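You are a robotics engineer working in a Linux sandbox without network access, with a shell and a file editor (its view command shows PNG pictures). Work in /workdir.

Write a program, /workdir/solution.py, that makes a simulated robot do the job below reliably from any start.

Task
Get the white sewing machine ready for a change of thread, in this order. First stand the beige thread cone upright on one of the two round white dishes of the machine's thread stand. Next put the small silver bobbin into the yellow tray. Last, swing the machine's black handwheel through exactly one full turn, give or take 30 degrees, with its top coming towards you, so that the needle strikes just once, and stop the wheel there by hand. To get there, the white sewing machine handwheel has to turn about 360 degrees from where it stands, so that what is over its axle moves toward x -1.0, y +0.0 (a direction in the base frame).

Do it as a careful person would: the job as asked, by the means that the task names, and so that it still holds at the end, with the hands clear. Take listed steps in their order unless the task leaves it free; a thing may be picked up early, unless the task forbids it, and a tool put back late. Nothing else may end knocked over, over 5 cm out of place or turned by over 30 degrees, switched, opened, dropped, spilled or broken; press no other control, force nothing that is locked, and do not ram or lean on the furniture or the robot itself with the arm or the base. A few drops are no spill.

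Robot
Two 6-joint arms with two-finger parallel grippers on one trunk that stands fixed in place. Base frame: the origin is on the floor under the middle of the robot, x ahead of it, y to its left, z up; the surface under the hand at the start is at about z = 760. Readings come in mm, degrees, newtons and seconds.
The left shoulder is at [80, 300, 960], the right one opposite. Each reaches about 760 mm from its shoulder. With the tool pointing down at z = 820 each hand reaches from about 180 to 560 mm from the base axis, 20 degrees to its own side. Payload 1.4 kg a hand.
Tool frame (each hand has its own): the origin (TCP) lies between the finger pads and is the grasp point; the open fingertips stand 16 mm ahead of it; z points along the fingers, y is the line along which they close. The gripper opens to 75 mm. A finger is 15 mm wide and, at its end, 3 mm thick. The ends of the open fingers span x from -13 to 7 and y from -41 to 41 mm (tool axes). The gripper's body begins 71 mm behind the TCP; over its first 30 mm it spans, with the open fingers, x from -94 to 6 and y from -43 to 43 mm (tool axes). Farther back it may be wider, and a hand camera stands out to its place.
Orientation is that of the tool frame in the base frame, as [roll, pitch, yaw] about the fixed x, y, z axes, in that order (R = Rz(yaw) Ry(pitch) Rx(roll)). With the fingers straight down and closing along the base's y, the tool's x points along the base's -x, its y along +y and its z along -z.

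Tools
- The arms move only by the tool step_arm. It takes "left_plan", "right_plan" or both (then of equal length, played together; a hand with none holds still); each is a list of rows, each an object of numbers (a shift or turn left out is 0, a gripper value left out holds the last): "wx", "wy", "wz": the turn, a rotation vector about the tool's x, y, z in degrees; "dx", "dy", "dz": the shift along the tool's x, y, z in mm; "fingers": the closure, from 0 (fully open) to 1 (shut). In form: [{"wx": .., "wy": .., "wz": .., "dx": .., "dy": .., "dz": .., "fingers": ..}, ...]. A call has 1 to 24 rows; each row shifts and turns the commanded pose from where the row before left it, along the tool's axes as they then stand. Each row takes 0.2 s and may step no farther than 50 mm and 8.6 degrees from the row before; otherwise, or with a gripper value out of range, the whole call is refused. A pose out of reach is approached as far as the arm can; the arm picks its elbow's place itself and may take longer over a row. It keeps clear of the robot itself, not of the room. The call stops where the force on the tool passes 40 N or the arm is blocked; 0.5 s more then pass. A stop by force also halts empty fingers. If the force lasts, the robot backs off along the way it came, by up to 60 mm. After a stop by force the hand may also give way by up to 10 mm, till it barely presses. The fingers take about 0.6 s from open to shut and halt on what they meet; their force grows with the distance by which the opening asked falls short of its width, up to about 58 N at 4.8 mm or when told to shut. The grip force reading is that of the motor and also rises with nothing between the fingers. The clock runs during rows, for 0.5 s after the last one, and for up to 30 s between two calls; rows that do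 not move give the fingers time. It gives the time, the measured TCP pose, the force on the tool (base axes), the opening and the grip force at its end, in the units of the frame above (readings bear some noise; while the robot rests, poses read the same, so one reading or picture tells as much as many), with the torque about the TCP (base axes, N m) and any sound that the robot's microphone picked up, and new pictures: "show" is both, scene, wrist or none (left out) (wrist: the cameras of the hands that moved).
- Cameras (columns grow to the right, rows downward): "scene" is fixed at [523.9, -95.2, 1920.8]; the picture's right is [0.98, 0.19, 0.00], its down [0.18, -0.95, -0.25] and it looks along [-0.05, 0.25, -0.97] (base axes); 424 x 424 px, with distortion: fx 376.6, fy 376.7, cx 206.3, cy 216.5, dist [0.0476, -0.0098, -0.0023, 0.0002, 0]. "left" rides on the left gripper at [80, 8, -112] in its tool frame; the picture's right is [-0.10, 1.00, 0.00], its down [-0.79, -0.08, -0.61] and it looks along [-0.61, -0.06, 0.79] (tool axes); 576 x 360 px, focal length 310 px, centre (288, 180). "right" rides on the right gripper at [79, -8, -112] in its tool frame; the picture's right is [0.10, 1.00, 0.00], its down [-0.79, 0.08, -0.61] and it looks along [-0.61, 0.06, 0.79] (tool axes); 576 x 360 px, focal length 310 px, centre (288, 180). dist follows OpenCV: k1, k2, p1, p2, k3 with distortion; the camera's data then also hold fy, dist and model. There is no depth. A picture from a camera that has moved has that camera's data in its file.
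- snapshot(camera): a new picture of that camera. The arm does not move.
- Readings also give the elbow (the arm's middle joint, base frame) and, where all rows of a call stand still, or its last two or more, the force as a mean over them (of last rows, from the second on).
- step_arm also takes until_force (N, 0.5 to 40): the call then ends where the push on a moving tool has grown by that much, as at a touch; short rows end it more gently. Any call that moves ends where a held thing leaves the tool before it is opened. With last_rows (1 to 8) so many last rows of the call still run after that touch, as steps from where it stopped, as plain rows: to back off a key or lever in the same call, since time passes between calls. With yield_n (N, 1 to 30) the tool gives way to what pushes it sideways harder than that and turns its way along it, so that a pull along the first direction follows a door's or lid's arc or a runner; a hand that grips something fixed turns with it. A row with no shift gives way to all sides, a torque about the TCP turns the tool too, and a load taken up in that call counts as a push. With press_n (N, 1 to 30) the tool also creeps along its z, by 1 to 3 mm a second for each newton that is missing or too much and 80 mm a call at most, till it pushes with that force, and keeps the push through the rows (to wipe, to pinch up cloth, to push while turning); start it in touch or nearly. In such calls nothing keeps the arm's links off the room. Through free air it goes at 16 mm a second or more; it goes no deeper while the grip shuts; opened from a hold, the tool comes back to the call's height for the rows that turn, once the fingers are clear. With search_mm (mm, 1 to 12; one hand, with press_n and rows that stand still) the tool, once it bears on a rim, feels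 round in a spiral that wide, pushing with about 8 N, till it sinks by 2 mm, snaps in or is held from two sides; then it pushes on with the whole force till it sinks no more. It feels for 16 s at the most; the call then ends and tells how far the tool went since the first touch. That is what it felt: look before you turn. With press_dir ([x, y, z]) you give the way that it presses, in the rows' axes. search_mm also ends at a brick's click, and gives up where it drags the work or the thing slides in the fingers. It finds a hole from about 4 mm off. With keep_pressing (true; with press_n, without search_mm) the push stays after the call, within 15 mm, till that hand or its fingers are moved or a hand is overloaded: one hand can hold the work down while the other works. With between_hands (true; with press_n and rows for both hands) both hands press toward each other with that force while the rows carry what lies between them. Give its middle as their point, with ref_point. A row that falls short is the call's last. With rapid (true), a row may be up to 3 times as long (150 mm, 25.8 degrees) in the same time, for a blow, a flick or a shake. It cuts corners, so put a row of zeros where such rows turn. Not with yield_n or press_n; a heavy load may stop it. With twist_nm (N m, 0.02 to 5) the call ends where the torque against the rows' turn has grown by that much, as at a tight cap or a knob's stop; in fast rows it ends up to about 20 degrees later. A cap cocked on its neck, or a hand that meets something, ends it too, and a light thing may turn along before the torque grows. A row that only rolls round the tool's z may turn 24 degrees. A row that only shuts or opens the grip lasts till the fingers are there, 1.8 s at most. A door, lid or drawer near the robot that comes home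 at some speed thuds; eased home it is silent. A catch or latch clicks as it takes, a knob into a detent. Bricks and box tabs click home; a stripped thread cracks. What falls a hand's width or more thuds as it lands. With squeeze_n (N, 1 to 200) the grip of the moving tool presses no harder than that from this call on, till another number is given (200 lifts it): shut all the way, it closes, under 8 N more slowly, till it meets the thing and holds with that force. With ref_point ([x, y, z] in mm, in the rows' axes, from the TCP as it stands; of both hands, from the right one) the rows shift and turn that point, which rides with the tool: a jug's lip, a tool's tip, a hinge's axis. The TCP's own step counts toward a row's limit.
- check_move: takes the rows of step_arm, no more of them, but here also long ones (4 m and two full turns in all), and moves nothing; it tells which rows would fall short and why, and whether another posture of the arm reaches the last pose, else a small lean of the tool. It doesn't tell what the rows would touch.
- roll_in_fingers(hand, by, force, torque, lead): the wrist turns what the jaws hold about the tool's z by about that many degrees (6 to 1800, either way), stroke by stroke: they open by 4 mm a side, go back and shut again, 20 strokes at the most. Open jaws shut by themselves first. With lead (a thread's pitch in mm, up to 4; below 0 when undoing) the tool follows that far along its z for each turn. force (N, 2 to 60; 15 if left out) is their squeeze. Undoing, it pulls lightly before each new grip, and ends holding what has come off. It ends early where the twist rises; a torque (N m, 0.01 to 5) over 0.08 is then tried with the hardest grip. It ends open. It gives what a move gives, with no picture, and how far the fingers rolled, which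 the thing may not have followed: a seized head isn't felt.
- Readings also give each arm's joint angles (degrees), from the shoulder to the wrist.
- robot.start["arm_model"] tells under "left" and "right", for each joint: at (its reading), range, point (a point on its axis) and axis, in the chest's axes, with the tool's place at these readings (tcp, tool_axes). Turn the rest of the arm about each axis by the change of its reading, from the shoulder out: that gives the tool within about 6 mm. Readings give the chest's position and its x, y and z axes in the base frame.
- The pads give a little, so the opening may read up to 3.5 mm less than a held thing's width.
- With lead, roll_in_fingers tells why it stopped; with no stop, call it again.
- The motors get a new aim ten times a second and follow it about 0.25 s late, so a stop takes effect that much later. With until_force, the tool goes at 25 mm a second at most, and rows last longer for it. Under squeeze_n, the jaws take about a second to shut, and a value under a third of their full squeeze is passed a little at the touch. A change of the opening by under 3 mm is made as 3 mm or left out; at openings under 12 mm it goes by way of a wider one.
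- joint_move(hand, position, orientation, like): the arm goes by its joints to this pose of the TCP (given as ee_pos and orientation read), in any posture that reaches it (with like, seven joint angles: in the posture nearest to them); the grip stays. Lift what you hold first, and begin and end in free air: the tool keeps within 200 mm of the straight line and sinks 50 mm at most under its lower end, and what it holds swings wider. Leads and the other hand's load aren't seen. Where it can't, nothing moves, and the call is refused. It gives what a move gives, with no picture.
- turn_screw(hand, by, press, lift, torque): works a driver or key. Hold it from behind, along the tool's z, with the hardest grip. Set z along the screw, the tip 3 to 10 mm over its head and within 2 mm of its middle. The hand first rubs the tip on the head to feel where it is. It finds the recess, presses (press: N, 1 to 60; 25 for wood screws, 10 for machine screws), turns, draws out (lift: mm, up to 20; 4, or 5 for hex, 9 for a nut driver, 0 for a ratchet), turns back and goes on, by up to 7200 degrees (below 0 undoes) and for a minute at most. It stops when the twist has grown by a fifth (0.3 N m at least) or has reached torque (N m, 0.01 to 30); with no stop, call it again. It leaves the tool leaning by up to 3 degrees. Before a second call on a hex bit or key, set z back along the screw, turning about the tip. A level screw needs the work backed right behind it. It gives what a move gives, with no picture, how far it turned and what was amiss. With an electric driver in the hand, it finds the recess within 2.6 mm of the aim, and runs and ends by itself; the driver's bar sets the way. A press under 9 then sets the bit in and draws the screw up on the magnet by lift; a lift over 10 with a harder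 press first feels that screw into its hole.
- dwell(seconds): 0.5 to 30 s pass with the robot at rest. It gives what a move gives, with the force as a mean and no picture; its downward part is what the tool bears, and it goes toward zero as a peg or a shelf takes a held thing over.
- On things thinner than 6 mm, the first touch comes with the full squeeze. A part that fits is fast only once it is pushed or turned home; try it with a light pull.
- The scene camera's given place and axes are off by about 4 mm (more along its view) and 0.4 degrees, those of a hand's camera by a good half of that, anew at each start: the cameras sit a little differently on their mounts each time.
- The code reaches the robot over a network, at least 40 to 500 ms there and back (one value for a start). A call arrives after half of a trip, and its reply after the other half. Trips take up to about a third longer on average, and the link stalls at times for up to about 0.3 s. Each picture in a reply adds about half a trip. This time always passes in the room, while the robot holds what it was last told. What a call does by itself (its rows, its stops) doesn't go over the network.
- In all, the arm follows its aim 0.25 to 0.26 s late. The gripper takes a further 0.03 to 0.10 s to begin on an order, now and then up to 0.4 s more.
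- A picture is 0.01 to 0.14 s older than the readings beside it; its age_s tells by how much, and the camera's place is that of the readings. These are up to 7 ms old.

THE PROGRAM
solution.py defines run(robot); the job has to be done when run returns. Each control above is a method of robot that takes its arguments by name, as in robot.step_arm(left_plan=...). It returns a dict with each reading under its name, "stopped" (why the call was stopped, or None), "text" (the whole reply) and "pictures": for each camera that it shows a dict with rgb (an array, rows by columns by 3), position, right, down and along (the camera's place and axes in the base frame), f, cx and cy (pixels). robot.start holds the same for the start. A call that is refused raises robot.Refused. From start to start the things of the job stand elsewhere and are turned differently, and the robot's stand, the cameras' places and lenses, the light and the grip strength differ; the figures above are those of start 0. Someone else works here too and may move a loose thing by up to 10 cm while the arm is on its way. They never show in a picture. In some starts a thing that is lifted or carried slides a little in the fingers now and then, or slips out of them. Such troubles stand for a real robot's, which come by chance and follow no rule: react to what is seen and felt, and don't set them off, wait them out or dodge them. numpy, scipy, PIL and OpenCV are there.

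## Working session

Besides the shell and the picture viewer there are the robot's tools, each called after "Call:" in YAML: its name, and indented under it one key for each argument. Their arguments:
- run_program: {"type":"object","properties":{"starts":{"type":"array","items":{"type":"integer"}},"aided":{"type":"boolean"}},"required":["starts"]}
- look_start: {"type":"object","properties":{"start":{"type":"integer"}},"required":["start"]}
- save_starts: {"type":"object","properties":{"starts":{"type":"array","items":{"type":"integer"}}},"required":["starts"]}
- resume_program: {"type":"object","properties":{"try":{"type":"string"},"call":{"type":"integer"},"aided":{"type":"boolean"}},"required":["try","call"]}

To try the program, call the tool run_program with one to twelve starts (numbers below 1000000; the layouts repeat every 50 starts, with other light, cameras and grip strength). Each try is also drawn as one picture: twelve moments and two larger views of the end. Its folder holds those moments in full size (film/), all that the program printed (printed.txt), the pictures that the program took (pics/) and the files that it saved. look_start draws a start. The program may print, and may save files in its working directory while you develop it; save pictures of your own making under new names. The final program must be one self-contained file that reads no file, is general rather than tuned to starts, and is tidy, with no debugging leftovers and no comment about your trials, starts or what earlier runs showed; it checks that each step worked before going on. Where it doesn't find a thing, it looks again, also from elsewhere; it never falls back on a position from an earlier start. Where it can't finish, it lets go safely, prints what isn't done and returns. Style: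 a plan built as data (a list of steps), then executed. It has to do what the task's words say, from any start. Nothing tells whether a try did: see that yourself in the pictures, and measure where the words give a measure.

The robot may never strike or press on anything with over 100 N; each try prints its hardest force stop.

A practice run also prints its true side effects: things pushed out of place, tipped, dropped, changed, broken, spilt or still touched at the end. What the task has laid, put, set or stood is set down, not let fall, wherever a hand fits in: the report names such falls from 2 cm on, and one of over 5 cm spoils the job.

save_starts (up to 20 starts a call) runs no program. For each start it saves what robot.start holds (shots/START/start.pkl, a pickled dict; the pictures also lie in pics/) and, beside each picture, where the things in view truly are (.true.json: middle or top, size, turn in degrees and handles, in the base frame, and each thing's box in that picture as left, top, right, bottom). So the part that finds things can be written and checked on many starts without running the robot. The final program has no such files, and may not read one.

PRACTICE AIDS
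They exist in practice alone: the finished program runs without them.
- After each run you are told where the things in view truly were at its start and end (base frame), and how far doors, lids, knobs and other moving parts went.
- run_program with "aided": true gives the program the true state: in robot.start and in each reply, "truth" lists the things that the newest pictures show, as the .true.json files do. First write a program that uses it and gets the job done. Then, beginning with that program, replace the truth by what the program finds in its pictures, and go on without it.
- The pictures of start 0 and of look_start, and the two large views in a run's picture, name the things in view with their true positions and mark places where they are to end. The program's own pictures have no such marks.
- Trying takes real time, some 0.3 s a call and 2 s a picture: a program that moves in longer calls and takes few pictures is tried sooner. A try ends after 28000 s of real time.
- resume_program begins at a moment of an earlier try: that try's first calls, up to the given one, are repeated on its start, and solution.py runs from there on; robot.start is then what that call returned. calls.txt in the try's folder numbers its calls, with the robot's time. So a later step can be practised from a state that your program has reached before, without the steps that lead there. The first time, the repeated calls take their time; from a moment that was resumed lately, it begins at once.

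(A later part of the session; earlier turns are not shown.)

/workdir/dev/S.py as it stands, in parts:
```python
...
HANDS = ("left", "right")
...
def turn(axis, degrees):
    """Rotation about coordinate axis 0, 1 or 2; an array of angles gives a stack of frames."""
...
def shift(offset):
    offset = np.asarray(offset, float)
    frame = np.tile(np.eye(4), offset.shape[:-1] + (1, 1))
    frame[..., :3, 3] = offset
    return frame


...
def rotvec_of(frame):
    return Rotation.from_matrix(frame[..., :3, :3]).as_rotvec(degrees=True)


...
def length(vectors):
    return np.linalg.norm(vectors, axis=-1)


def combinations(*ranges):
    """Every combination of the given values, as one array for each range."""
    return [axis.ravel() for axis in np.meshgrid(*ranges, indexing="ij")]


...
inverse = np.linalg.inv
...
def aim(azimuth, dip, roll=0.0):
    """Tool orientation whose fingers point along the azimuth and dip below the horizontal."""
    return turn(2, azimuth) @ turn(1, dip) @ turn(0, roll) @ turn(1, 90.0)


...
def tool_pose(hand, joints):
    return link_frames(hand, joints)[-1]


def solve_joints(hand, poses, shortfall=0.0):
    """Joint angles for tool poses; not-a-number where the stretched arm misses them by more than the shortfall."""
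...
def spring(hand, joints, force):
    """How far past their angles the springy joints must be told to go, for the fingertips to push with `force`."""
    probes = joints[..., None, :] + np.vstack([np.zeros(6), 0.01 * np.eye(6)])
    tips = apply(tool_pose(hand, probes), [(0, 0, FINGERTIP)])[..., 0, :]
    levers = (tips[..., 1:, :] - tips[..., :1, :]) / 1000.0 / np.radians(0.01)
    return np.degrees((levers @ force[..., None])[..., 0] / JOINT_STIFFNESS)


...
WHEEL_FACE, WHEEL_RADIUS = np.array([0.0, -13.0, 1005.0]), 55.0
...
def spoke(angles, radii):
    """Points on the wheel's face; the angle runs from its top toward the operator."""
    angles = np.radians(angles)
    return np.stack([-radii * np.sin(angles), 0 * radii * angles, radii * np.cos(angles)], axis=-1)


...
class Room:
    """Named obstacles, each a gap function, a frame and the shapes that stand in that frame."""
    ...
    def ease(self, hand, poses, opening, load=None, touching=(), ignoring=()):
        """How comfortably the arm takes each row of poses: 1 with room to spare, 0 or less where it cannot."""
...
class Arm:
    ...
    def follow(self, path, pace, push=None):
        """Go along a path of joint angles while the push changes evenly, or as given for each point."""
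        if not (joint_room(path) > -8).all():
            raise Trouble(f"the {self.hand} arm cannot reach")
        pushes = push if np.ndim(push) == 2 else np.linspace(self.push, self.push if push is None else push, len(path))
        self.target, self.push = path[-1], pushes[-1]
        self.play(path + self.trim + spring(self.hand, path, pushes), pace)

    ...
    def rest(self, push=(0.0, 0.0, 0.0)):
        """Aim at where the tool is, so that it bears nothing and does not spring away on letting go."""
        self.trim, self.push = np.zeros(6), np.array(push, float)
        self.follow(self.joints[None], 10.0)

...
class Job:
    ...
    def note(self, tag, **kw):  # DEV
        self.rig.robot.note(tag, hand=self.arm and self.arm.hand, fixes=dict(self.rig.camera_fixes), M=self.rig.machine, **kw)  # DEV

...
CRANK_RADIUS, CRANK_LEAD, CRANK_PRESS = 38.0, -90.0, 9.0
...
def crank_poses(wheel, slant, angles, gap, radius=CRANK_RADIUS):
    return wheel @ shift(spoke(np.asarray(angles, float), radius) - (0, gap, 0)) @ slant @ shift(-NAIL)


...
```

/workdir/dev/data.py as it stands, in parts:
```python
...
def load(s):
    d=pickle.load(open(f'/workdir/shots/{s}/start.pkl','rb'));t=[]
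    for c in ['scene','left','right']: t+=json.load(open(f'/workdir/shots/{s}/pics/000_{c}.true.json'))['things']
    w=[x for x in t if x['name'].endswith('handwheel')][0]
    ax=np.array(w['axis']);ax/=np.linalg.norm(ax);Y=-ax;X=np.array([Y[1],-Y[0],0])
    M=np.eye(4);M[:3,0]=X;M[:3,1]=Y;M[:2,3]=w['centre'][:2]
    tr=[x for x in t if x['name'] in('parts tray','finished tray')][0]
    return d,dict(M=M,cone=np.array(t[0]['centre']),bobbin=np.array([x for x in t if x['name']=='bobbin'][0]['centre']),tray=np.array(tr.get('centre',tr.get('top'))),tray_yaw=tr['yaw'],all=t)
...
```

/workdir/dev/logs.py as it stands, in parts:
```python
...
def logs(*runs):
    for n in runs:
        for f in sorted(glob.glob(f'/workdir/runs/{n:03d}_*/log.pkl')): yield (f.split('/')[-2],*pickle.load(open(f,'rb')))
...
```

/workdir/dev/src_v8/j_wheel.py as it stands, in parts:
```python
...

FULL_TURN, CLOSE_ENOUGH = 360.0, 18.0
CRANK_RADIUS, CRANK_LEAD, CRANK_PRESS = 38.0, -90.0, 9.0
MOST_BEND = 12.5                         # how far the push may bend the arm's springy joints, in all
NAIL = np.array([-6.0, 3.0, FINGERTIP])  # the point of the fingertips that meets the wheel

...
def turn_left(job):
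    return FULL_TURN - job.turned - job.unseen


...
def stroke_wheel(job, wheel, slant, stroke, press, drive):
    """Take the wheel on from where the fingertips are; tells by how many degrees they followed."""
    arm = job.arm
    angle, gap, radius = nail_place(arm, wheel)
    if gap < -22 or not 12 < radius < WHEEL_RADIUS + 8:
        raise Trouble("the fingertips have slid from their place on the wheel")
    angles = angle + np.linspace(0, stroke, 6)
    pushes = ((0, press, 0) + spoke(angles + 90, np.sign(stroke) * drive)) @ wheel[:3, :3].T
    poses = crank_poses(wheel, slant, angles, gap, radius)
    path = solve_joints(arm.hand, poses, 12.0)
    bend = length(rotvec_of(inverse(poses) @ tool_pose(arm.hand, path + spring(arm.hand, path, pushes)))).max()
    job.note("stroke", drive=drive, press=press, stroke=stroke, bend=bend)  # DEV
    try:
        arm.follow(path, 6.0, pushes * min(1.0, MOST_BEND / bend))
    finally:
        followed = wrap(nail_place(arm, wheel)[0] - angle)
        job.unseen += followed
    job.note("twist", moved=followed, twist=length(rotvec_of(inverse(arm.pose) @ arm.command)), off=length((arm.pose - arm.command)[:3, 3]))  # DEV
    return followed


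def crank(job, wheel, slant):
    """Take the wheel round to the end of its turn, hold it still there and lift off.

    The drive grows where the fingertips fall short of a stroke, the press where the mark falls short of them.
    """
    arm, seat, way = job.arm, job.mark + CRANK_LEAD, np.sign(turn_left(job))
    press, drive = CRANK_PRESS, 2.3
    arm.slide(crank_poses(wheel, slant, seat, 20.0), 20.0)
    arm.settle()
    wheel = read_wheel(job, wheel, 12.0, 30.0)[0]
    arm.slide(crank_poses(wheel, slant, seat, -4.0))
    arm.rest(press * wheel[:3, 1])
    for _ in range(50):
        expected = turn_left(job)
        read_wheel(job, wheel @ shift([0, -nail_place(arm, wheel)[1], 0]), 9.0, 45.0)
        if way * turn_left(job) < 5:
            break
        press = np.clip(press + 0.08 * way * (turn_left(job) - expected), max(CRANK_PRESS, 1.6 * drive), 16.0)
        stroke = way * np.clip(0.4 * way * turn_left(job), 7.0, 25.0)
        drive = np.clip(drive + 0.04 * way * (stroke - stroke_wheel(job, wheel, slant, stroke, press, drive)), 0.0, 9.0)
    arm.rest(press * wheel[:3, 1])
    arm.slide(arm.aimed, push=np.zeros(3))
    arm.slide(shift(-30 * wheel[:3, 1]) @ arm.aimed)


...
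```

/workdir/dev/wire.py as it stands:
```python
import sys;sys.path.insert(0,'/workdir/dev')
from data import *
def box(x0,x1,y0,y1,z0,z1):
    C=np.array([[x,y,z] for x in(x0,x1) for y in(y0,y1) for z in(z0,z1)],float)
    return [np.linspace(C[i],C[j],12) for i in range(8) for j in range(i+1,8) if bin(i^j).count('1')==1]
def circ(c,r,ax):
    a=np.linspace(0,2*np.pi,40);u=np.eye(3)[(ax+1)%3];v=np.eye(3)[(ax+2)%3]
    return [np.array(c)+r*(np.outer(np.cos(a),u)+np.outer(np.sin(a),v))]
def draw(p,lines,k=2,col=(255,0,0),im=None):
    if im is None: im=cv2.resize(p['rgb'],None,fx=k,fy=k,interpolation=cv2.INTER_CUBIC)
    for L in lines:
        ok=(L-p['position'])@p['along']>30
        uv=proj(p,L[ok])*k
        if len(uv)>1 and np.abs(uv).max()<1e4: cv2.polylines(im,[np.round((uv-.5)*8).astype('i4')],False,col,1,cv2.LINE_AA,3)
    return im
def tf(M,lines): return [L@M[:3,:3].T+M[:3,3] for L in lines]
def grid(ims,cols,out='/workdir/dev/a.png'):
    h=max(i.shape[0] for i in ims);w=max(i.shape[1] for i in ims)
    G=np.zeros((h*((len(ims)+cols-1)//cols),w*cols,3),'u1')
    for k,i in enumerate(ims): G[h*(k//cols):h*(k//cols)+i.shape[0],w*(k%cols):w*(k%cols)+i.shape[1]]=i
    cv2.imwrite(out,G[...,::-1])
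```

```bash
cd /workdir/dev; cat > t_lag.py <<'E'
from logs import *
import json
seen={}
for s in range(50):
    for f in glob.glob(f'/workdir/shots/{s}/**/*scene*.true.json',recursive=True)[:1]:
        t=json.load(open(f));t=t if isinstance(t,list) else t.get('things',t)
        w=[x for x in t if 'handwheel' in x['name']];st=[x for x in t if 'thread stand' in x['name']]
        if w and st: seen.setdefault((tuple(w[0]['middle'][:2]),[v for k,v in st[0].items() if k.startswith('turn')][0]),[]).append(s)
for ((x,y),a),ss in sorted(seen.items()):
    M=shift([x,y,0])@turn(2,a+90);wheel=M@shift(WHEEL_FACE);room=Room(M)
    az,dp=combinations(np.arange(40.0,116.0,5.0),np.arange(0.0,31.0,5.0));sl=aim(az,dp)
    poses=np.stack([crank_poses(wheel,sl,an,g,r) for an in range(0,360,45) for g,r in((-12.,CRANK_RADIUS+14),(60.,CRANK_RADIUS))],axis=1)
    out=''
    for h in HANDS:
        e=room.ease(h,poses,0.,touching=('wheel','machine'))
        sc=np.minimum(e,.7)-.01*abs(az-90)-.012*abs(dp-9);b=np.argmax(sc)
        if sc[b]<-.6: out+=' | %s ---'%h[0];continue
        an=np.arange(0,360,15.);P=crank_poses(wheel,sl[b],an,0.);q=solve_joints(h,P,12.)
        F=((0,9,0)+spoke(an+90,3.2))@wheel[:3,:3].T
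        L=inverse(P)@tool_pose(h,q+spring(h,q,F))
        out+=' | %s sc %.2f ease %.2f az %.0f dip %.0f lag %.0f bend %.1f'%(h[0],sc[b],e[b],az[b],dp[b],length(L[:,:3,3]).max(),length(rotvec_of(L)).max())
    print(x,y,a,ss,out)
E
python t_lag.py
```

```text
Traceback (most recent call last):
  File "/workdir/dev/t_lag.py", line 8, in <module>
    if w and st: seen.setdefault((tuple(w[0]['middle'][:2]),[v for k,v in st[0].items() if k.startswith('turn')][0]),[]).append(s)
                                        ~~~~^^^^^^^^^^
KeyError: 'middle'
```

```bash
cd /workdir/dev; python - <<'E'
import json,glob
f=glob.glob('/workdir/shots/0/**/*scene*.true.json',recursive=True)[0]
t=json.load(open(f));t=t if isinstance(t,list) else t.get('things',t)
print([x for x in t if 'handwheel' in x['name'] or 'stand' in x['name']])
E
```

```text
[{'name': 'white sewing machine thread stand', 'top': [765.0, 180.0, 966.0], 'size': [280.0, 110.0], 'yaw': -90.0}, {'name': 'white sewing machine handwheel', 'centre': [535.0, 351.0, 1005.0], 'handles': [[535.0, 348.0, 1005.0]], 'moves': 'turns', 'axis': [0.0, -1.0, 0.0], 'pivot': [535.0, 368.0, 1005.0], 'now': -0.0, 'shut_open': [0.0, 360.0], 'box': [223, 129, 263, 157]}]
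```

```bash
cd /workdir/dev; sed -i "s/w\[0\]\['middle'\]/w[0]['centre']/; s/\[v for k,v in st\[0\].items() if k.startswith('turn')\]\[0\]/st[0]['yaw']/" t_lag.py; python t_lag.py
```

```text
485.0 -99.0 -90.0 [15]  | l --- | r sc 0.53 ease 0.75 az 80 dip 15 lag 48 bend 9.8
485.0 51.0 -90.0 [13]  | l --- | r sc 0.69 ease 0.78 az 90 dip 10 lag 47 bend 8.8
485.0 101.0 -90.0 [1, 2, 5, 7, 12, 14, 18, 20, 21, 23, 26, 29, 30, 32, 34, 36, 39, 44, 46, 48]  | l --- | r sc 0.69 ease 1.00 az 90 dip 10 lag 50 bend 9.1
535.0 -49.0 -90.0 [6, 27, 40]  | l --- | r sc 0.59 ease 0.71 az 80 dip 10 lag 51 bend 9.7
535.0 51.0 -90.0 [4, 9, 10, 11, 17, 19, 28, 33, 35, 37, 43, 47]  | l --- | r sc 0.69 ease 0.73 az 90 dip 10 lag 53 bend 9.1
535.0 251.0 -90.0 [3, 25, 41, 42]  | l sc 0.04 ease 0.46 az 50 dip 10 lag 54 bend 12.7 | r sc 0.35 ease 0.76 az 60 dip 5 lag 83 bend 12.8
535.0 351.0 -90.0 [0, 16, 22, 24]  | l sc 0.33 ease 0.72 az 60 dip 15 lag 55 bend 11.9 | r ---
551.0 -535.0 -180.0 [49]  | l --- | r sc 0.69 ease 1.00 az 90 dip 10 lag 52 bend 10.7
697.0 -60.0 -135.0 [8, 31, 38, 45]  | l --- | r sc 0.69 ease 1.00 az 90 dip 10 lag 62 bend 11.1
```

```bash
cd /workdir; python - <<'E'
def sub(f,a,b):
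    s=open(f).read(); assert s.count(a)==1,(f,a); open(f,'w').write(s.replace(a,b))
f='src/j_wheel.py'
sub(f,"360.0, 18.0","360.0, 24.0")
sub(f,"""MOST_BEND = 12.5                         # how far the push may bend the arm's springy joints, in all
""","""MOST_LAG, MOST_BEND = 75.0, 12.5         # how far the command may be shifted and turned from the springy arm's tool
WIND_UP = 20.0                           # degrees of the wheel that a newton of drive may store in the arm
""")
sub(f,'''    pushes = ((0, press, 0) + spoke(angles + 90, np.sign(stroke) * drive)) @ wheel[:3, :3].T
    poses = crank_poses(wheel, slant, angles, gap, radius)
    path = solve_joints(arm.hand, poses, 12.0)
    bend = length(rotvec_of(inverse(poses) @ tool_pose(arm.hand, path + spring(arm.hand, path, pushes)))).max()
    job.note("stroke", drive=drive, press=press, stroke=stroke, bend=bend)  # DEV
    try:
        arm.follow(path, 6.0, pushes * min(1.0, MOST_BEND / bend))
''','''    path = solve_joints(arm.hand, crank_poses(wheel, slant, angles, gap, radius), 12.0)
    for eased in np.linspace(press, max(5.0, 1.6 * drive), 16):
        pushes = ((0, eased, 0) + spoke(angles + 90, np.sign(stroke) * drive)) @ wheel[:3, :3].T
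        lag = inverse(arm.pose) @ tool_pose(arm.hand, path + spring(arm.hand, path, pushes))[-1]
        if length(lag[:3, 3]) < MOST_LAG and length(rotvec_of(lag)) < MOST_BEND:
            break
    job.note("stroke", drive=drive, press=eased, stroke=stroke, bend=length(rotvec_of(lag)), lag=length(lag[:3, 3]))  # DEV
    try:
        arm.follow(path, 6.0, pushes)
''')
sub(f,'''    The drive grows where the fingertips fall short of a stroke, the press where the mark falls short of them.
''','''    The drive grows where the fingertips fall short of a stroke, the press where the mark falls short of them.
    The turn ends where it began, so toward the end the drive comes back to what it took there, lest the wheel jump.
''')
sub(f,'''    press, drive = CRANK_PRESS, 2.3
''','''    press, drive, end_drive, whole = CRANK_PRESS, 2.3, 2.3, abs(turn_left(job))
''')
sub(f,'''        expected = turn_left(job)
''','''        expected = way * turn_left(job)
''')
sub(f,'''        if way * turn_left(job) < 5:
            break
        press = np.clip(press + 0.08 * way * (turn_left(job) - expected), max(CRANK_PRESS, 1.6 * drive), 16.0)
        stroke = way * np.clip(0.4 * way * turn_left(job), 7.0, 25.0)
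        drive = np.clip(drive + 0.04 * way * (stroke - stroke_wheel(job, wheel, slant, stroke, press, drive)), 0.0, 9.0)
    arm.rest(press * wheel[:3, 1])
''','''        left = way * turn_left(job)
        if left < 8:
            break
        press = np.clip(press + 0.08 * (left - expected), max(CRANK_PRESS, 1.6 * drive), 16.0)
        stroke = np.clip(0.4 * left, 7.0, 25.0)
        spare = (left - stroke) / WIND_UP
        drive = min(drive, end_drive + spare)
        shortfall = stroke - way * stroke_wheel(job, wheel, slant, way * stroke, press, drive)
        drive = np.clip(drive + 0.04 * shortfall, 0.0, 9.0)
        end_drive = drive if left > whole - 15 else max(end_drive, drive - spare)
    arm.rest(CRANK_PRESS * wheel[:3, 1])
''')
E
python dev/build.py dev dev/x_wheel.py; cat > dev/t_w.py <<'E'
from logs import *
for name,log,notes in logs(*map(int,sys.argv[1:])):
    st=[kw for i,tag,kw in notes if tag=='stroke'];tw=[kw for i,tag,kw in notes if tag=='twist']
    cr=[kw for i,tag,kw in notes if tag=='crank'];w=[kw for i,tag,kw in notes if tag=='wheel']
    tr=[kw['what'][:50] for i,tag,kw in notes if tag=='TROUBLE']
    if not st: print(name,tr);continue
    f=lambda k:'%.1f:%2.0f/%2.0f'%(st[k]['drive'],tw[k]['moved'],st[k]['stroke'])
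    print(name[4:].ljust(10),cr[0]['which'][0],'%3.0f'%cr[0]['az'],len(st),f(0),f(1),'| max %.1f |'%max(s['drive'] for s in st),*[f(k) for k in range(-4,0)],'press %.1f-%.0f'%(min(s['press'] for s in st),max(s['press'] for s in st)),'off %.0f'%max(t['off'] for t in tw),'end %.0f'%w[-1]['turned'],w[-1]['true'],tr)
E
```

```text
(no output)
```

Call:
run_program:
  starts: [392,442,403,425,441,492]
  aided: true

```text
start 392: the program ran to its end; ended at 152 s after 102 calls; force stops 0; side effects: none; picture: runs/065_start392/film.png
truly, at the start (base frame, mm): thread cone middle [568.0, 187.0, 853.0], turned 109.0 degrees; white sewing machine thread stand top [765.0, 80.0, 966.0], turned -90.0 degrees; bobbin middle [380.0, 166.0, 785.0], turned -50.0 degrees; finished tray top [327.0, 414.0, 783.0], turned 79.0 degrees; white sewing machine handwheel middle [535.0, 251.0, 1005.0], turned to -0.0 degrees (shut 0.0, open 360.0); oil can middle [500.0, -300.0, 853.0], turned 130.0 degrees; thread cone middle [380.0, -170.0, 845.0], turned 177.0 degrees; parts tray middle [327.0, 414.0, 789.0], turned 79.0 degrees; white sewing machine reverse lever middle [457.0, 348.0, 855.0], turned to 0.0 degrees (shut 0.0, open 30.0); white sewing machine stitch dial middle [465.0, 335.0, 930.0], turned to 90.0 degrees (shut 0.0, open 180.0); notepad middle [420.0, -440.0, 764.0], turned 100.0 degrees; seam tape roll middle [550.0, -180.0, 766.0], turned 90.0 degrees; white sewing machine table power switch middle [275.0, 170.0, 685.0], turned to 0.0 degrees (shut 0.0, open 90.0); thread cone middle [680.0, -320.0, 833.0], turned -179.0 degrees; thread cone middle [700.0, -200.0, 833.0], turned 27.0 degrees; white sewing machine bobbin cover middle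 [535.0, 553.0, 799.0], slid to 0.0 (shut 0.0, open 70.0)
truly, at the end (base frame, mm): thread cone middle [568.0, 187.0, 853.0], turned 109.0 degrees; white sewing machine thread stand top [765.0, 80.0, 966.0], turned -90.0 degrees; bobbin middle [380.0, 166.0, 785.0], turned -50.0 degrees; finished tray top [327.0, 414.0, 783.0], turned 79.0 degrees; white sewing machine handwheel middle [535.0, 251.0, 1005.0], turned to 354.3 degrees (shut 0.0, open 360.0); parts tray middle [327.0, 414.0, 789.0], turned 79.0 degrees; white sewing machine stitch dial middle [465.0, 335.0, 930.0], turned to 90.0 degrees (shut 0.0, open 180.0); thread cone middle [380.0, -170.0, 845.0], turned 177.0 degrees; white sewing machine reverse lever middle [457.0, 348.0, 855.0], turned to 0.0 degrees (shut 0.0, open 30.0); oil can middle [500.0, -300.0, 853.0], turned 130.0 degrees; notepad middle [420.0, -440.0, 764.0], turned 100.0 degrees; white sewing machine bobbin cover middle [535.0, 553.0, 799.0], slid to 0.0 (shut 0.0, open 70.0); seam tape roll middle [550.0, -180.0, 766.0], turned 90.0 degrees; white sewing machine table power switch middle [275.0, 170.0, 685.0], turned to 0.0 degrees (shut 0.0, open 90.0)
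truly, parts that move: white sewing machine handwheel turns from 0 (shut) to 360 (open) degrees: -0 at the start, -0 to 354.3 on the way, 354.3 at the end; white sewing machine reverse lever turns from 0 (shut) to 30 (open) degrees: 0 at the start, 0 to 0 on the way, 0 at the end; white sewing machine stitch dial turns from 0 (shut) to 180 (open) degrees: 90 at the start, 90 to 90 on the way, 90 at the end; white sewing machine table power switch turns from 0 (shut) to 90 (open) degrees: 0 at the start, 0 to 0 on the way, 0 at the end; white sewing machine bobbin cover slides from 0 (shut) to 70 (open) mm: 0 at the start, 0 to 0 on the way, 0 at the end; white sewing machine foot lifter turns from 0 (shut) to 60 (open) degrees: -0 at the start, -0 to -0 on the way, -0 at the end
Done.

start 442: the program ran to its end; ended at 86 s after 56 calls; force stops 0; side effects: none; picture: runs/065_start442/film.png
truly, at the start (base frame, mm): thread cone middle [568.0, 187.0, 853.0], turned 109.0 degrees; white sewing machine thread stand top [765.0, 80.0, 966.0], turned -90.0 degrees; bobbin middle [380.0, 166.0, 785.0], turned -50.0 degrees; finished tray top [327.0, 414.0, 783.0], turned 79.0 degrees; white sewing machine handwheel middle [535.0, 251.0, 1005.0], turned to -0.0 degrees (shut 0.0, open 360.0); oil can middle [500.0, -300.0, 853.0], turned 130.0 degrees; thread cone middle [380.0, -170.0, 845.0], turned 177.0 degrees; parts tray middle [327.0, 414.0, 789.0], turned 79.0 degrees; white sewing machine reverse lever middle [457.0, 348.0, 855.0], turned to 0.0 degrees (shut 0.0, open 30.0); notepad middle [420.0, -440.0, 764.0], turned 100.0 degrees; seam tape roll middle [550.0, -180.0, 766.0], turned 90.0 degrees; white sewing machine table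 power switch middle [275.0, 170.0, 685.0], turned to 0.0 degrees (shut 0.0, open 90.0); thread cone middle [680.0, -320.0, 833.0], turned -179.0 degrees; thread cone middle [700.0, -200.0, 833.0], turned 27.0 degrees; white sewing machine bobbin cover middle [535.0, 553.0, 799.0], slid to 0.0 (shut 0.0, open 70.0); tape measure middle [700.0, -490.0, 793.0], turned 120.0 degrees
truly, at the end (base frame, mm): thread cone middle [568.0, 187.0, 853.0], turned 109.0 degrees; white sewing machine thread stand top [765.0, 80.0, 966.0], turned -90.0 degrees; bobbin middle [380.0, 166.0, 785.0], turned -50.0 degrees; finished tray top [327.0, 414.0, 783.0], turned 79.0 degrees; white sewing machine handwheel middle [535.0, 251.0, 1005.0], turned to 358.2 degrees (shut 0.0, open 360.0); white sewing machine reverse lever middle [457.0, 348.0, 855.0], turned to 0.0 degrees (shut 0.0, open 30.0); parts tray middle [327.0, 414.0, 789.0], turned 79.0 degrees; thread cone middle [380.0, -170.0, 845.0], turned 177.0 degrees; oil can middle [500.0, -300.0, 853.0], turned 130.0 degrees; notepad middle [420.0, -440.0, 764.0], turned 100.0 degrees; white sewing machine table power switch middle [275.0, 170.0, 685.0], turned to 0.0 degrees (shut 0.0, open 90.0); white sewing machine bobbin cover middle [535.0, 553.0, 799.0], slid to 0.0 (shut 0.0, open 70.0); seam tape roll middle [550.0, -180.0, 766.0], turned 90.0 degrees
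truly, parts that move: white sewing machine handwheel turns from 0 (shut) to 360 (open) degrees: -0 at the start, -0 to 358.2 on the way, 358.2 at the end; white sewing machine reverse lever turns from 0 (shut) to 30 (open) degrees: 0 at the start, 0 to 0 on the way, 0 at the end; white sewing machine table power switch turns from 0 (shut) to 90 (open) degrees: 0 at the start, 0 to 0 on the way, 0 at the end; white sewing machine bobbin cover slides from 0 (shut) to 70 (open) mm: 0 at the start, 0 to 0 on the way, 0 at the end; white sewing machine stitch dial turns from 0 (shut) to 180 (open) degrees: 90 at the start, 90 to 90 on the way, 90 at the end
Done.

start 403: the program ran to its end; ended at 116 s after 66 calls; force stops 0; side effects: none; picture: runs/065_start403/film.png
truly, at the start (base frame, mm): thread cone middle [559.0, 17.0, 853.0], turned 39.0 degrees; white sewing machine thread stand top [765.0, 80.0, 966.0], turned -90.0 degrees; bobbin middle [373.0, 164.0, 785.0], turned -171.0 degrees; finished tray top [325.0, 267.0, 783.0], turned 90.0 degrees; white sewing machine handwheel middle [535.0, 251.0, 1005.0], turned to -0.0 degrees (shut 0.0, open 360.0); parts tray middle [325.0, 267.0, 789.0], turned 90.0 degrees; oil can middle [500.0, -300.0, 853.0], turned 130.0 degrees; thread cone middle [380.0, -170.0, 845.0], turned 177.0 degrees; white sewing machine reverse lever middle [457.0, 348.0, 855.0], turned to 0.0 degrees (shut 0.0, open 30.0); white sewing machine stitch dial middle [465.0, 335.0, 930.0], turned to 90.0 degrees (shut 0.0, open 180.0); notepad middle [420.0, -440.0, 764.0], turned 100.0 degrees; seam tape roll middle [550.0, -180.0, 766.0], turned 90.0 degrees; white sewing machine table power switch middle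 [275.0, 170.0, 685.0], turned to 0.0 degrees (shut 0.0, open 90.0); thread cone middle [680.0, -320.0, 833.0], turned -179.0 degrees; thread cone middle [700.0, -200.0, 833.0], turned 27.0 degrees; white sewing machine bobbin cover middle [535.0, 553.0, 799.0], slid to 0.0 (shut 0.0, open 70.0)
truly, at the end (base frame, mm): thread cone middle [559.0, 17.0, 853.0], turned 39.0 degrees; white sewing machine thread stand top [765.0, 80.0, 966.0], turned -90.0 degrees; bobbin middle [373.0, 164.0, 785.0], turned -171.0 degrees; finished tray top [325.0, 267.0, 783.0], turned 90.0 degrees; white sewing machine handwheel middle [535.0, 251.0, 1005.0], turned to 351.5 degrees (shut 0.0, open 360.0); white sewing machine stitch dial middle [465.0, 335.0, 930.0], turned to 90.0 degrees (shut 0.0, open 180.0); thread cone middle [380.0, -170.0, 845.0], turned 177.0 degrees; white sewing machine reverse lever middle [457.0, 348.0, 855.0], turned to 0.0 degrees (shut 0.0, open 30.0); parts tray middle [325.0, 267.0, 789.0], turned 90.0 degrees; oil can middle [500.0, -300.0, 853.0], turned 130.0 degrees; notepad middle [420.0, -440.0, 764.0], turned 100.0 degrees; white sewing machine bobbin cover middle [535.0, 553.0, 799.0], slid to 0.0 (shut 0.0, open 70.0); white sewing machine foot lifter middle [496.0, 715.0, 912.0], turned to -0.0 degrees (shut 0.0, open 60.0); seam tape roll middle [550.0, -180.0, 766.0], turned 90.0 degrees; white sewing machine table power switch middle [275.0, 170.0, 685.0], turned to 0.0 degrees (shut 0.0, open 90.0)
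truly, parts that move: white sewing machine handwheel turns from 0 (shut) to 360 (open) degrees: -0 at the start, -0 to 351.5 on the way, 351.5 at the end; white sewing machine reverse lever turns from 0 (shut) to 30 (open) degrees: 0 at the start, 0 to 0 on the way, 0 at the end; white sewing machine stitch dial turns from 0 (shut) to 180 (open) degrees: 90 at the start, 90 to 90 on the way, 90 at the end; white sewing machine table power switch turns from 0 (shut) to 90 (open) degrees: 0 at the start, 0 to 0 on the way, 0 at the end; white sewing machine bobbin cover slides from 0 (shut) to 70 (open) mm: 0 at the start, 0 to 0 on the way, 0 at the end; white sewing machine foot lifter turns from 0 (shut) to 60 (open) degrees: -0 at the start, -0 to -0 on the way, -0 at the end
Done.

start 425: the program ran to its end; ended at 178 s after 92 calls; force stops 0; side effects: none; picture: runs/065_start425/film.png
truly, at the start (base frame, mm): thread cone middle [644.0, 57.0, 853.0], turned -119.0 degrees; white sewing machine thread stand top [765.0, 80.0, 966.0], turned -90.0 degrees; bobbin middle [423.0, 80.0, 785.0], turned -4.0 degrees; finished tray top [328.0, 281.0, 783.0], turned 72.0 degrees; white sewing machine handwheel middle [535.0, 251.0, 1005.0], turned to -0.0 degrees (shut 0.0, open 360.0); parts tray middle [328.0, 281.0, 789.0], turned 72.0 degrees; oil can middle [500.0, -300.0, 853.0], turned 130.0 degrees; thread cone middle [380.0, -170.0, 845.0], turned 177.0 degrees; white sewing machine reverse lever middle [457.0, 348.0, 855.0], turned to 0.0 degrees (shut 0.0, open 30.0); white sewing machine stitch dial middle [465.0, 335.0, 930.0], turned to 90.0 degrees (shut 0.0, open 180.0); notepad middle [420.0, -440.0, 764.0], turned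 100.0 degrees; seam tape roll middle [550.0, -180.0, 766.0], turned 90.0 degrees; white sewing machine table power switch middle [275.0, 170.0, 685.0], turned to 0.0 degrees (shut 0.0, open 90.0); thread cone middle [680.0, -320.0, 833.0], turned -179.0 degrees; thread cone middle [700.0, -200.0, 833.0], turned 27.0 degrees; white sewing machine bobbin cover middle [535.0, 553.0, 799.0], slid to 0.0 (shut 0.0, open 70.0)
truly, at the end (base frame, mm): thread cone middle [644.0, 57.0, 853.0], turned -119.0 degrees; white sewing machine thread stand top [765.0, 80.0, 966.0], turned -90.0 degrees; bobbin middle [423.0, 80.0, 785.0], turned -4.0 degrees; finished tray top [328.0, 281.0, 783.0], turned 72.0 degrees; white sewing machine handwheel middle [535.0, 251.0, 1005.0], turned to 351.3 degrees (shut 0.0, open 360.0); thread cone middle [380.0, -170.0, 845.0], turned 177.0 degrees; oil can middle [500.0, -300.0, 853.0], turned 130.0 degrees; notepad middle [420.0, -440.0, 764.0], turned 100.0 degrees; white sewing machine stitch dial middle [465.0, 335.0, 930.0], turned to 90.0 degrees (shut 0.0, open 180.0); parts tray middle [328.0, 281.0, 789.0], turned 72.0 degrees; white sewing machine reverse lever middle [457.0, 348.0, 855.0], turned to 0.0 degrees (shut 0.0, open 30.0); seam tape roll middle [550.0, -180.0, 766.0], turned 90.0 degrees; white sewing machine foot lifter middle [496.0, 715.0, 912.0], turned to -0.0 degrees (shut 0.0, open 60.0)
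truly, parts that move: white sewing machine handwheel turns from 0 (shut) to 360 (open) degrees: -0 at the start, -0 to 351.3 on the way, 351.3 at the end; white sewing machine reverse lever turns from 0 (shut) to 30 (open) degrees: 0 at the start, 0 to 0 on the way, 0 at the end; white sewing machine stitch dial turns from 0 (shut) to 180 (open) degrees: 90 at the start, 90 to 90 on the way, 90 at the end; white sewing machine table power switch turns from 0 (shut) to 90 (open) degrees: 0 at the start, 0 to 0 on the way, 0 at the end; white sewing machine bobbin cover slides from 0 (shut) to 70 (open) mm: 0 at the start, 0 to 0 on the way, 0 at the end; white sewing machine foot lifter turns from 0 (shut) to 60 (open) degrees: -0 at the start, -0 to -0 on the way, -0 at the end
Done.

start 441: the program ran to its end; ended at 126 s after 86 calls; force stops 0; side effects: none; picture: runs/065_start441/film.png
truly, at the start (base frame, mm): thread cone middle [552.0, 174.0, 853.0], turned -117.0 degrees; white sewing machine thread stand top [765.0, 80.0, 966.0], turned -90.0 degrees; bobbin middle [326.0, 7.0, 785.0], turned 143.0 degrees; finished tray top [377.0, 186.0, 783.0], turned 12.0 degrees; white sewing machine handwheel middle [535.0, 251.0, 1005.0], turned to -0.0 degrees (shut 0.0, open 360.0); oil can middle [500.0, -300.0, 853.0], turned 130.0 degrees; thread cone middle [380.0, -170.0, 845.0], turned 177.0 degrees; white sewing machine reverse lever middle [457.0, 348.0, 855.0], turned to 0.0 degrees (shut 0.0, open 30.0); parts tray middle [377.0, 186.0, 789.0], turned 12.0 degrees; white sewing machine stitch dial middle [465.0, 335.0, 930.0], turned to 90.0 degrees (shut 0.0, open 180.0); notepad middle [420.0, -440.0, 764.0], turned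 100.0 degrees; seam tape roll middle [550.0, -180.0, 766.0], turned 90.0 degrees; white sewing machine table power switch middle [275.0, 170.0, 685.0], turned to 0.0 degrees (shut 0.0, open 90.0); thread cone middle [680.0, -320.0, 833.0], turned -179.0 degrees; thread cone middle [700.0, -200.0, 833.0], turned 27.0 degrees; white sewing machine bobbin cover middle [535.0, 553.0, 799.0], slid to 0.0 (shut 0.0, open 70.0)
truly, at the end (base frame, mm): thread cone middle [552.0, 174.0, 853.0], turned -117.0 degrees; white sewing machine thread stand top [765.0, 80.0, 966.0], turned -90.0 degrees; bobbin middle [326.0, 7.0, 785.0], turned 143.0 degrees; finished tray top [377.0, 186.0, 783.0], turned 12.0 degrees; white sewing machine handwheel middle [535.0, 251.0, 1005.0], turned to 355.9 degrees (shut 0.0, open 360.0); white sewing machine stitch dial middle [465.0, 335.0, 930.0], turned to 90.0 degrees (shut 0.0, open 180.0); thread cone middle [380.0, -170.0, 845.0], turned 177.0 degrees; white sewing machine reverse lever middle [457.0, 348.0, 855.0], turned to 0.0 degrees (shut 0.0, open 30.0); oil can middle [500.0, -300.0, 853.0], turned 130.0 degrees; notepad middle [420.0, -440.0, 764.0], turned 100.0 degrees; parts tray middle [377.0, 186.0, 789.0], turned 12.0 degrees; white sewing machine bobbin cover middle [535.0, 553.0, 799.0], slid to 0.0 (shut 0.0, open 70.0); white sewing machine foot lifter middle [496.0, 715.0, 912.0], turned to -0.0 degrees (shut 0.0, open 60.0); seam tape roll middle [550.0, -180.0, 766.0], turned 90.0 degrees; white sewing machine table power switch middle [275.0, 170.0, 685.0], turned to 0.0 degrees (shut 0.0, open 90.0)
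truly, parts that move: white sewing machine handwheel turns from 0 (shut) to 360 (open) degrees: -0 at the start, -0 to 355.9 on the way, 355.9 at the end; white sewing machine reverse lever turns from 0 (shut) to 30 (open) degrees: 0 at the start, 0 to 0 on the way, 0 at the end; white sewing machine stitch dial turns from 0 (shut) to 180 (open) degrees: 90 at the start, 90 to 90 on the way, 90 at the end; white sewing machine table power switch turns from 0 (shut) to 90 (open) degrees: 0 at the start, 0 to 0 on the way, 0 at the end; white sewing machine bobbin cover slides from 0 (shut) to 70 (open) mm: 0 at the start, 0 to 0 on the way, 0 at the end; white sewing machine foot lifter turns from 0 (shut) to 60 (open) degrees: -0 at the start, -0 to -0 on the way, -0 at the end
Done.

start 492: the program ran to its end; ended at 95 s after 51 calls; force stops 0; side effects: none; picture: runs/065_start492/film.png
truly, at the start (base frame, mm): thread cone middle [568.0, 187.0, 853.0], turned 109.0 degrees; white sewing machine thread stand top [765.0, 80.0, 966.0], turned -90.0 degrees; bobbin middle [380.0, 166.0, 785.0], turned -50.0 degrees; finished tray top [327.0, 414.0, 783.0], turned 79.0 degrees; white sewing machine handwheel middle [535.0, 251.0, 1005.0], turned to -0.0 degrees (shut 0.0, open 360.0); oil can middle [500.0, -300.0, 853.0], turned 130.0 degrees; thread cone middle [380.0, -170.0, 845.0], turned 177.0 degrees; parts tray middle [327.0, 414.0, 789.0], turned 79.0 degrees; white sewing machine reverse lever middle [457.0, 348.0, 855.0], turned to 0.0 degrees (shut 0.0, open 30.0); white sewing machine stitch dial middle [465.0, 335.0, 930.0], turned to 90.0 degrees (shut 0.0, open 180.0); notepad middle [420.0, -440.0, 764.0], turned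 100.0 degrees; seam tape roll middle [550.0, -180.0, 766.0], turned 90.0 degrees; white sewing machine table power switch middle [275.0, 170.0, 685.0], turned to 0.0 degrees (shut 0.0, open 90.0); thread cone middle [680.0, -320.0, 833.0], turned -179.0 degrees; thread cone middle [700.0, -200.0, 833.0], turned 27.0 degrees; white sewing machine bobbin cover middle [535.0, 553.0, 799.0], slid to 0.0 (shut 0.0, open 70.0)
truly, at the end (base frame, mm): thread cone middle [568.0, 187.0, 853.0], turned 109.0 degrees; white sewing machine thread stand top [765.0, 80.0, 966.0], turned -90.0 degrees; bobbin middle [380.0, 166.0, 785.0], turned -50.0 degrees; finished tray top [327.0, 414.0, 783.0], turned 79.0 degrees; white sewing machine handwheel middle [535.0, 251.0, 1005.0], turned to 355.2 degrees (shut 0.0, open 360.0); parts tray middle [327.0, 414.0, 789.0], turned 79.0 degrees; white sewing machine stitch dial middle [465.0, 335.0, 930.0], turned to 90.0 degrees (shut 0.0, open 180.0); thread cone middle [380.0, -170.0, 845.0], turned 177.0 degrees; white sewing machine reverse lever middle [457.0, 348.0, 855.0], turned to 0.0 degrees (shut 0.0, open 30.0); oil can middle [500.0, -300.0, 853.0], turned 130.0 degrees; notepad middle [420.0, -440.0, 764.0], turned 100.0 degrees; white sewing machine bobbin cover middle [535.0, 553.0, 799.0], slid to 0.0 (shut 0.0, open 70.0); white sewing machine foot lifter middle [496.0, 715.0, 912.0], turned to -0.0 degrees (shut 0.0, open 60.0); seam tape roll middle [550.0, -180.0, 766.0], turned 90.0 degrees; white sewing machine table power switch middle [275.0, 170.0, 685.0], turned to 0.0 degrees (shut 0.0, open 90.0)
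truly, parts that move: white sewing machine handwheel turns from 0 (shut) to 360 (open) degrees: -0 at the start, -0 to 355.2 on the way, 355.2 at the end; white sewing machine reverse lever turns from 0 (shut) to 30 (open) degrees: 0 at the start, 0 to 0 on the way, 0 at the end; white sewing machine stitch dial turns from 0 (shut) to 180 (open) degrees: 90 at the start, 90 to 90 on the way, 90 at the end; white sewing machine table power switch turns from 0 (shut) to 90 (open) degrees: 0 at the start, 0 to 0 on the way, 0 at the end; white sewing machine bobbin cover slides from 0 (shut) to 70 (open) mm: 0 at the start, 0 to 0 on the way, 0 at the end; white sewing machine foot lifter turns from 0 (shut) to 60 (open) degrees: -0 at the start, -0 to -0 on the way, -0 at the end
Done.
```

```bash
cd /workdir/dev; python t_w.py 65
```

```text
start392   r  60 30 2.3:18/25 2.6:24/25 | max 4.3 | 2.9:15/21 3.2: 6/13 3.4: 5/10 3.4:11/ 8 press 6.3-12 off 72 end 355 [354.3] []
start403   r  55 21 2.3:16/25 2.7:21/25 | max 3.9 | 3.4: 9/12 3.3: 3/ 9 3.5: 6/ 8 3.3: 6/ 7 press 5.8-14 off 70 end 351 [351.5] []
start425   r  65 25 2.3:18/25 2.6:22/25 | max 3.6 | 2.3:14/15 2.3:10/10 2.3: 1/ 7 2.5: 4/ 7 press 6.4-14 off 69 end 350 [351.3] []
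start441   r  60 31 2.3:17/25 2.6:16/25 | max 5.6 | 5.4: 2/ 7 5.5: 2/ 7 5.5: 2/ 7 5.6: 3/ 7 press 6.3-16 off 70 end 356 [355.9] []
start442   r  60 15 2.3:23/25 2.4:22/25 | max 3.6 | 3.4:22/25 3.5:27/25 3.4:22/25 3.6:44/19 press 6.1-9 off 71 end 358 [358.2] []
start492   r  60 14 2.3:26/25 2.3:24/25 | max 2.7 | 2.6:22/25 2.7:28/25 2.6:30/23 2.3:28/12 press 6.3-9 off 63 end 353 [355.2] []
```

```bash
cd /workdir/dev; cat > t_w2.py <<'E'
from logs import *
for name,log,notes in logs(int(sys.argv[1])):
    if name.split('start')[1] not in sys.argv[2:]: continue
    print('==',name);s=''
    for i,tag,kw in notes:
        if tag=='wheel': s+='%d true %s turned %.0f nail r%.0f a%.0f'%(i,kw['true'],kw['turned']+kw['unseen'],*kw['nail'][:2])
        if tag=='stroke': s+=' | d %.1f p %.1f s %.0f'%(kw['drive'],kw['press'],kw['stroke'])
        if tag=='twist': print(s[-80:],'moved %.0f off %.0f'%(kw['moved'],kw['off']));s=''
E
python t_w2.py 65 441 392 425
```

```text
== 065_start392
0.0] turned 2 nail r37 a9714 true [0.3] turned 6 nail r39 a93 | d 2.3 p 9.0 s 25 moved 18 off 42
16 true [15.6] turned 23 nail r39 a111 | d 2.6 p 9.1 s 25 moved 24 off 36
18 true [38.8] turned 48 nail r39 a134 | d 2.6 p 9.0 s 25 moved 26 off 33
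20 true [64.0] turned 74 nail r38 a160 | d 2.6 p 9.0 s 25 moved 24 off 39
22 true [86.7] turned 99 nail r37 a185 | d 2.6 p 9.0 s 25 moved 26 off 50
24 true [109.7] turned 124 nail r36 a210 | d 2.6 p 9.0 s 25 moved 29 off 61
26 true [133.9] turned 153 nail r34 a239 | d 2.4 p 8.2 s 25 moved 38 off 62
28 true [165.9] turned 191 nail r33 a277 | d 1.9 p 7.9 s 25 moved 13 off 69
30 true [176.2] turned 204 nail r34 a290 | d 2.4 p 6.9 s 25 moved 17 off 66
32 true [190.8] turned 221 nail r35 a307 | d 2.7 p 6.6 s 25 moved 16 off 66
34 true [201.7] turned 196 nail r34 a323 | d 3.1 p 6.5 s 25 moved 15 off 66
36 true [203.4] turned 211 nail r32 a338 | d 3.5 p 6.5 s 25 moved 14 off 68
38 true [204.8] turned 224 nail r29 a352 | d 3.9 p 6.3 s 25 moved 18 off 68
40 true [207.4] turned 242 nail r27 a9 | d 4.2 p 6.8 s 25 moved 24 off 71
42 true [216.9] turned 266 nail r25 a33 | d 4.3 p 6.9 s 25 moved 25 off 72
44 true [229.0] turned 291 nail r23 a58 | d 4.3 p 6.9 s 25 moved 39 off 61
46 true [248.5] turned 329 nail r25 a97 | d 3.5 p 12.3 s 12 moved 17 off 58
48 true [258.8] turned 346 nail r32 a113 | d 2.9 p 12.3 s 7 moved 0 off 57
50 true [260.1] turned 346 nail r31 a113 | d 3.2 p 12.3 s 7 moved 2 off 57
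52 true [260.9] turned 348 nail r32 a115 | d 3.3 p 12.3 s 7 moved 0 off 56
54 true [261.3] turned 348 nail r32 a115 | d 3.6 p 12.3 s 7 moved 1 off 56
56 true [261.8] turned 349 nail r32 a116 | d 3.8 p 12.3 s 7 moved 1 off 56
58 true [262.7] turned 350 nail r32 a117 | d 4.0 p 12.3 s 7 moved 1 off 56
60 true [264.0] turned 351 nail r32 a118 | d 4.2 p 12.3 s 7 moved 2 off 55
ned 261 nail r38 a35881 true [262.6] turned 258 nail r42 a358 | d 2.3 p 7.5 s 25 moved 18 off 62
83 true [283.2] turned 280 nail r44 a15 | d 2.6 p 7.4 s 25 moved 17 off 62
85 true [307.5] turned 307 nail r44 a33 | d 2.9 p 7.9 s 21 moved 15 off 65
87 true [326.9] turned 327 nail r44 a48 | d 3.2 p 9.0 s 13 moved 6 off 70
89 true [333.7] turned 334 nail r44 a54 | d 3.4 p 9.0 s 10 moved 5 off 71
91 true [338.8] turned 339 nail r44 a58 | d 3.4 p 9.0 s 8 moved 11 off 66
== 065_start425
0.0] turned 0 nail r38 a8714 true [1.9] turned 3 nail r40 a88 | d 2.3 p 9.0 s 25 moved 18 off 42
16 true [16.4] turned 19 nail r39 a105 | d 2.6 p 9.1 s 25 moved 22 off 35
18 true [37.0] turned 43 nail r38 a127 | d 2.7 p 9.0 s 25 moved 22 off 29
20 true [56.1] turned 63 nail r37 a150 | d 2.8 p 9.2 s 25 moved 23 off 33
22 true [76.0] turned 86 nail r35 a173 | d 2.9 p 9.2 s 25 moved 25 off 44
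24 true [97.8] turned 111 nail r35 a198 | d 2.9 p 9.2 s 25 moved 31 off 58
26 true [120.2] turned 142 nail r34 a228 | d 2.7 p 8.6 s 25 moved 49 off 59
28 true [163.2] turned 191 nail r37 a277 | d 1.7 p 8.4 s 25 moved 11 off 69
30 true [171.4] turned 201 nail r37 a288 | d 2.3 p 7.2 s 25 moved 14 off 68
32 true [184.6] turned 216 nail r38 a302 | d 2.7 p 6.7 s 25 moved 21 off 64
34 true [207.5] turned 202 nail r40 a323 | d 2.9 p 6.4 s 25 moved 19 off 62
36 true [218.5] turned 213 nail r40 a342 | d 3.1 p 6.5 s 25 moved 20 off 62
38 true [221.4] turned 216 nail r38 a2 | d 3.3 p 6.5 s 25 moved 21 off 61
40 true [223.2] turned 237 nail r34 a23 | d 3.5 p 6.7 s 25 moved 29 off 59
42 true [239.3] turned 266 nail r31 a51 | d 3.3 p 9.3 s 25 moved 29 off 61
44 true [267.2] turned 295 nail r31 a81 | d 3.2 p 13.9 s 25 moved 16 off 67
46 true [283.2] turned 311 nail r31 a97 | d 3.5 p 13.9 s 20 moved 15 off 64
48 true [297.0] turned 326 nail r30 a111 | d 3.6 p 13.9 s 14 moved 11 off 59
50 true [307.4] turned 336 nail r29 a122 | d 3.4 p 13.9 s 10 moved 8 off 57
52 true [315.4] turned 344 nail r29 a130 | d 3.2 p 13.9 s 7 moved 4 off 55
54 true [318.7] turned 348 nail r28 a134 | d 3.2 p 13.9 s 7 moved 6 off 55
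urned 323 nail r38 a5175 true [324.2] turned 323 nail r42 a50 | d 2.3 p 9.0 s 15 moved 14 off 56
77 true [336.5] turned 336 nail r41 a64 | d 2.3 p 9.1 s 10 moved 10 off 53
79 true [346.1] turned 347 nail r42 a74 | d 2.3 p 9.1 s 7 moved 1 off 53
81 true [347.0] turned 349 nail r41 a76 | d 2.5 p 9.0 s 7 moved 4 off 53
== 065_start441
.0] turned -1 nail r39 a9315 true [0.1] turned 3 nail r41 a90 | d 2.3 p 9.0 s 25 moved 17 off 43
17 true [15.7] turned 21 nail r42 a107 | d 2.6 p 9.0 s 25 moved 16 off 36
19 true [33.2] turned 40 nail r42 a123 | d 3.0 p 9.0 s 25 moved 18 off 29
21 true [51.8] turned 60 nail r41 a141 | d 3.2 p 9.0 s 25 moved 19 off 26
23 true [70.8] turned 79 nail r39 a160 | d 3.5 p 9.0 s 25 moved 22 off 34
25 true [91.9] turned 101 nail r37 a182 | d 3.6 p 9.0 s 25 moved 22 off 51
27 true [111.2] turned 123 nail r35 a204 | d 3.7 p 9.0 s 25 moved 53 off 57
29 true [154.5] turned 176 nail r30 a258 | d 2.6 p 6.9 s 25 moved 27 off 64
31 true [175.6] turned 203 nail r30 a284 | d 2.5 p 6.9 s 25 moved 16 off 68
33 true [188.9] turned 219 nail r30 a301 | d 2.9 p 6.3 s 25 moved 21 off 65
35 true [206.4] turned 203 nail r31 a322 | d 3.0 p 6.4 s 25 moved 18 off 65
37 true [212.5] turned 209 nail r30 a339 | d 3.3 p 6.3 s 25 moved 21 off 63
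39 true [216.0] turned 230 nail r28 a1 | d 3.5 p 6.5 s 25 moved 22 off 64
41 true [222.7] turned 252 nail r27 a23 | d 3.6 p 6.7 s 25 moved 25 off 65
43 true [227.3] turned 277 nail r26 a47 | d 3.6 p 7.7 s 25 moved 19 off 67
45 true [243.5] turned 296 nail r26 a66 | d 3.8 p 9.3 s 25 moved 27 off 63
47 true [272.2] turned 323 nail r29 a94 | d 3.7 p 12.9 s 15 moved 3 off 69
49 true [275.7] turned 326 nail r29 a96 | d 4.1 p 12.9 s 14 moved 6 off 70
51 true [282.4] turned 332 nail r29 a102 | d 4.3 p 12.9 s 11 moved 4 off 68
53 true [287.0] turned 336 nail r30 a106 | d 4.4 p 12.9 s 10 moved 4 off 67
55 true [291.8] turned 340 nail r29 a111 | d 4.5 p 12.9 s 8 moved 3 off 64
57 true [295.8] turned 344 nail r30 a114 | d 4.6 p 12.9 s 7 moved 1 off 63
59 true [296.5] turned 291 nail r29 a115 | d 4.8 p 16.0 s 25 moved 18 off 62
61 true [318.2] turned 309 nail r28 a132 | d 5.1 p 16.0 s 21 moved 14 off 55
63 true [333.3] turned 327 nail r27 a146 | d 5.3 p 15.6 s 13 moved 11 off 51
65 true [343.4] turned 339 nail r26 a157 | d 5.1 p 15.6 s 8 moved 2 off 52
67 true [345.3] turned 342 nail r25 a159 | d 5.2 p 15.5 s 7 moved 2 off 51
69 true [346.8] turned 343 nail r25 a162 | d 5.4 p 15.6 s 7 moved 2 off 51
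71 true [349.4] turned 345 nail r24 a164 | d 5.5 p 15.6 s 7 moved 2 off 51
73 true [350.9] turned 349 nail r24 a166 | d 5.5 p 15.4 s 7 moved 2 off 51
75 true [352.7] turned 351 nail r24 a168 | d 5.6 p 15.4 s 7 moved 3 off 52
```

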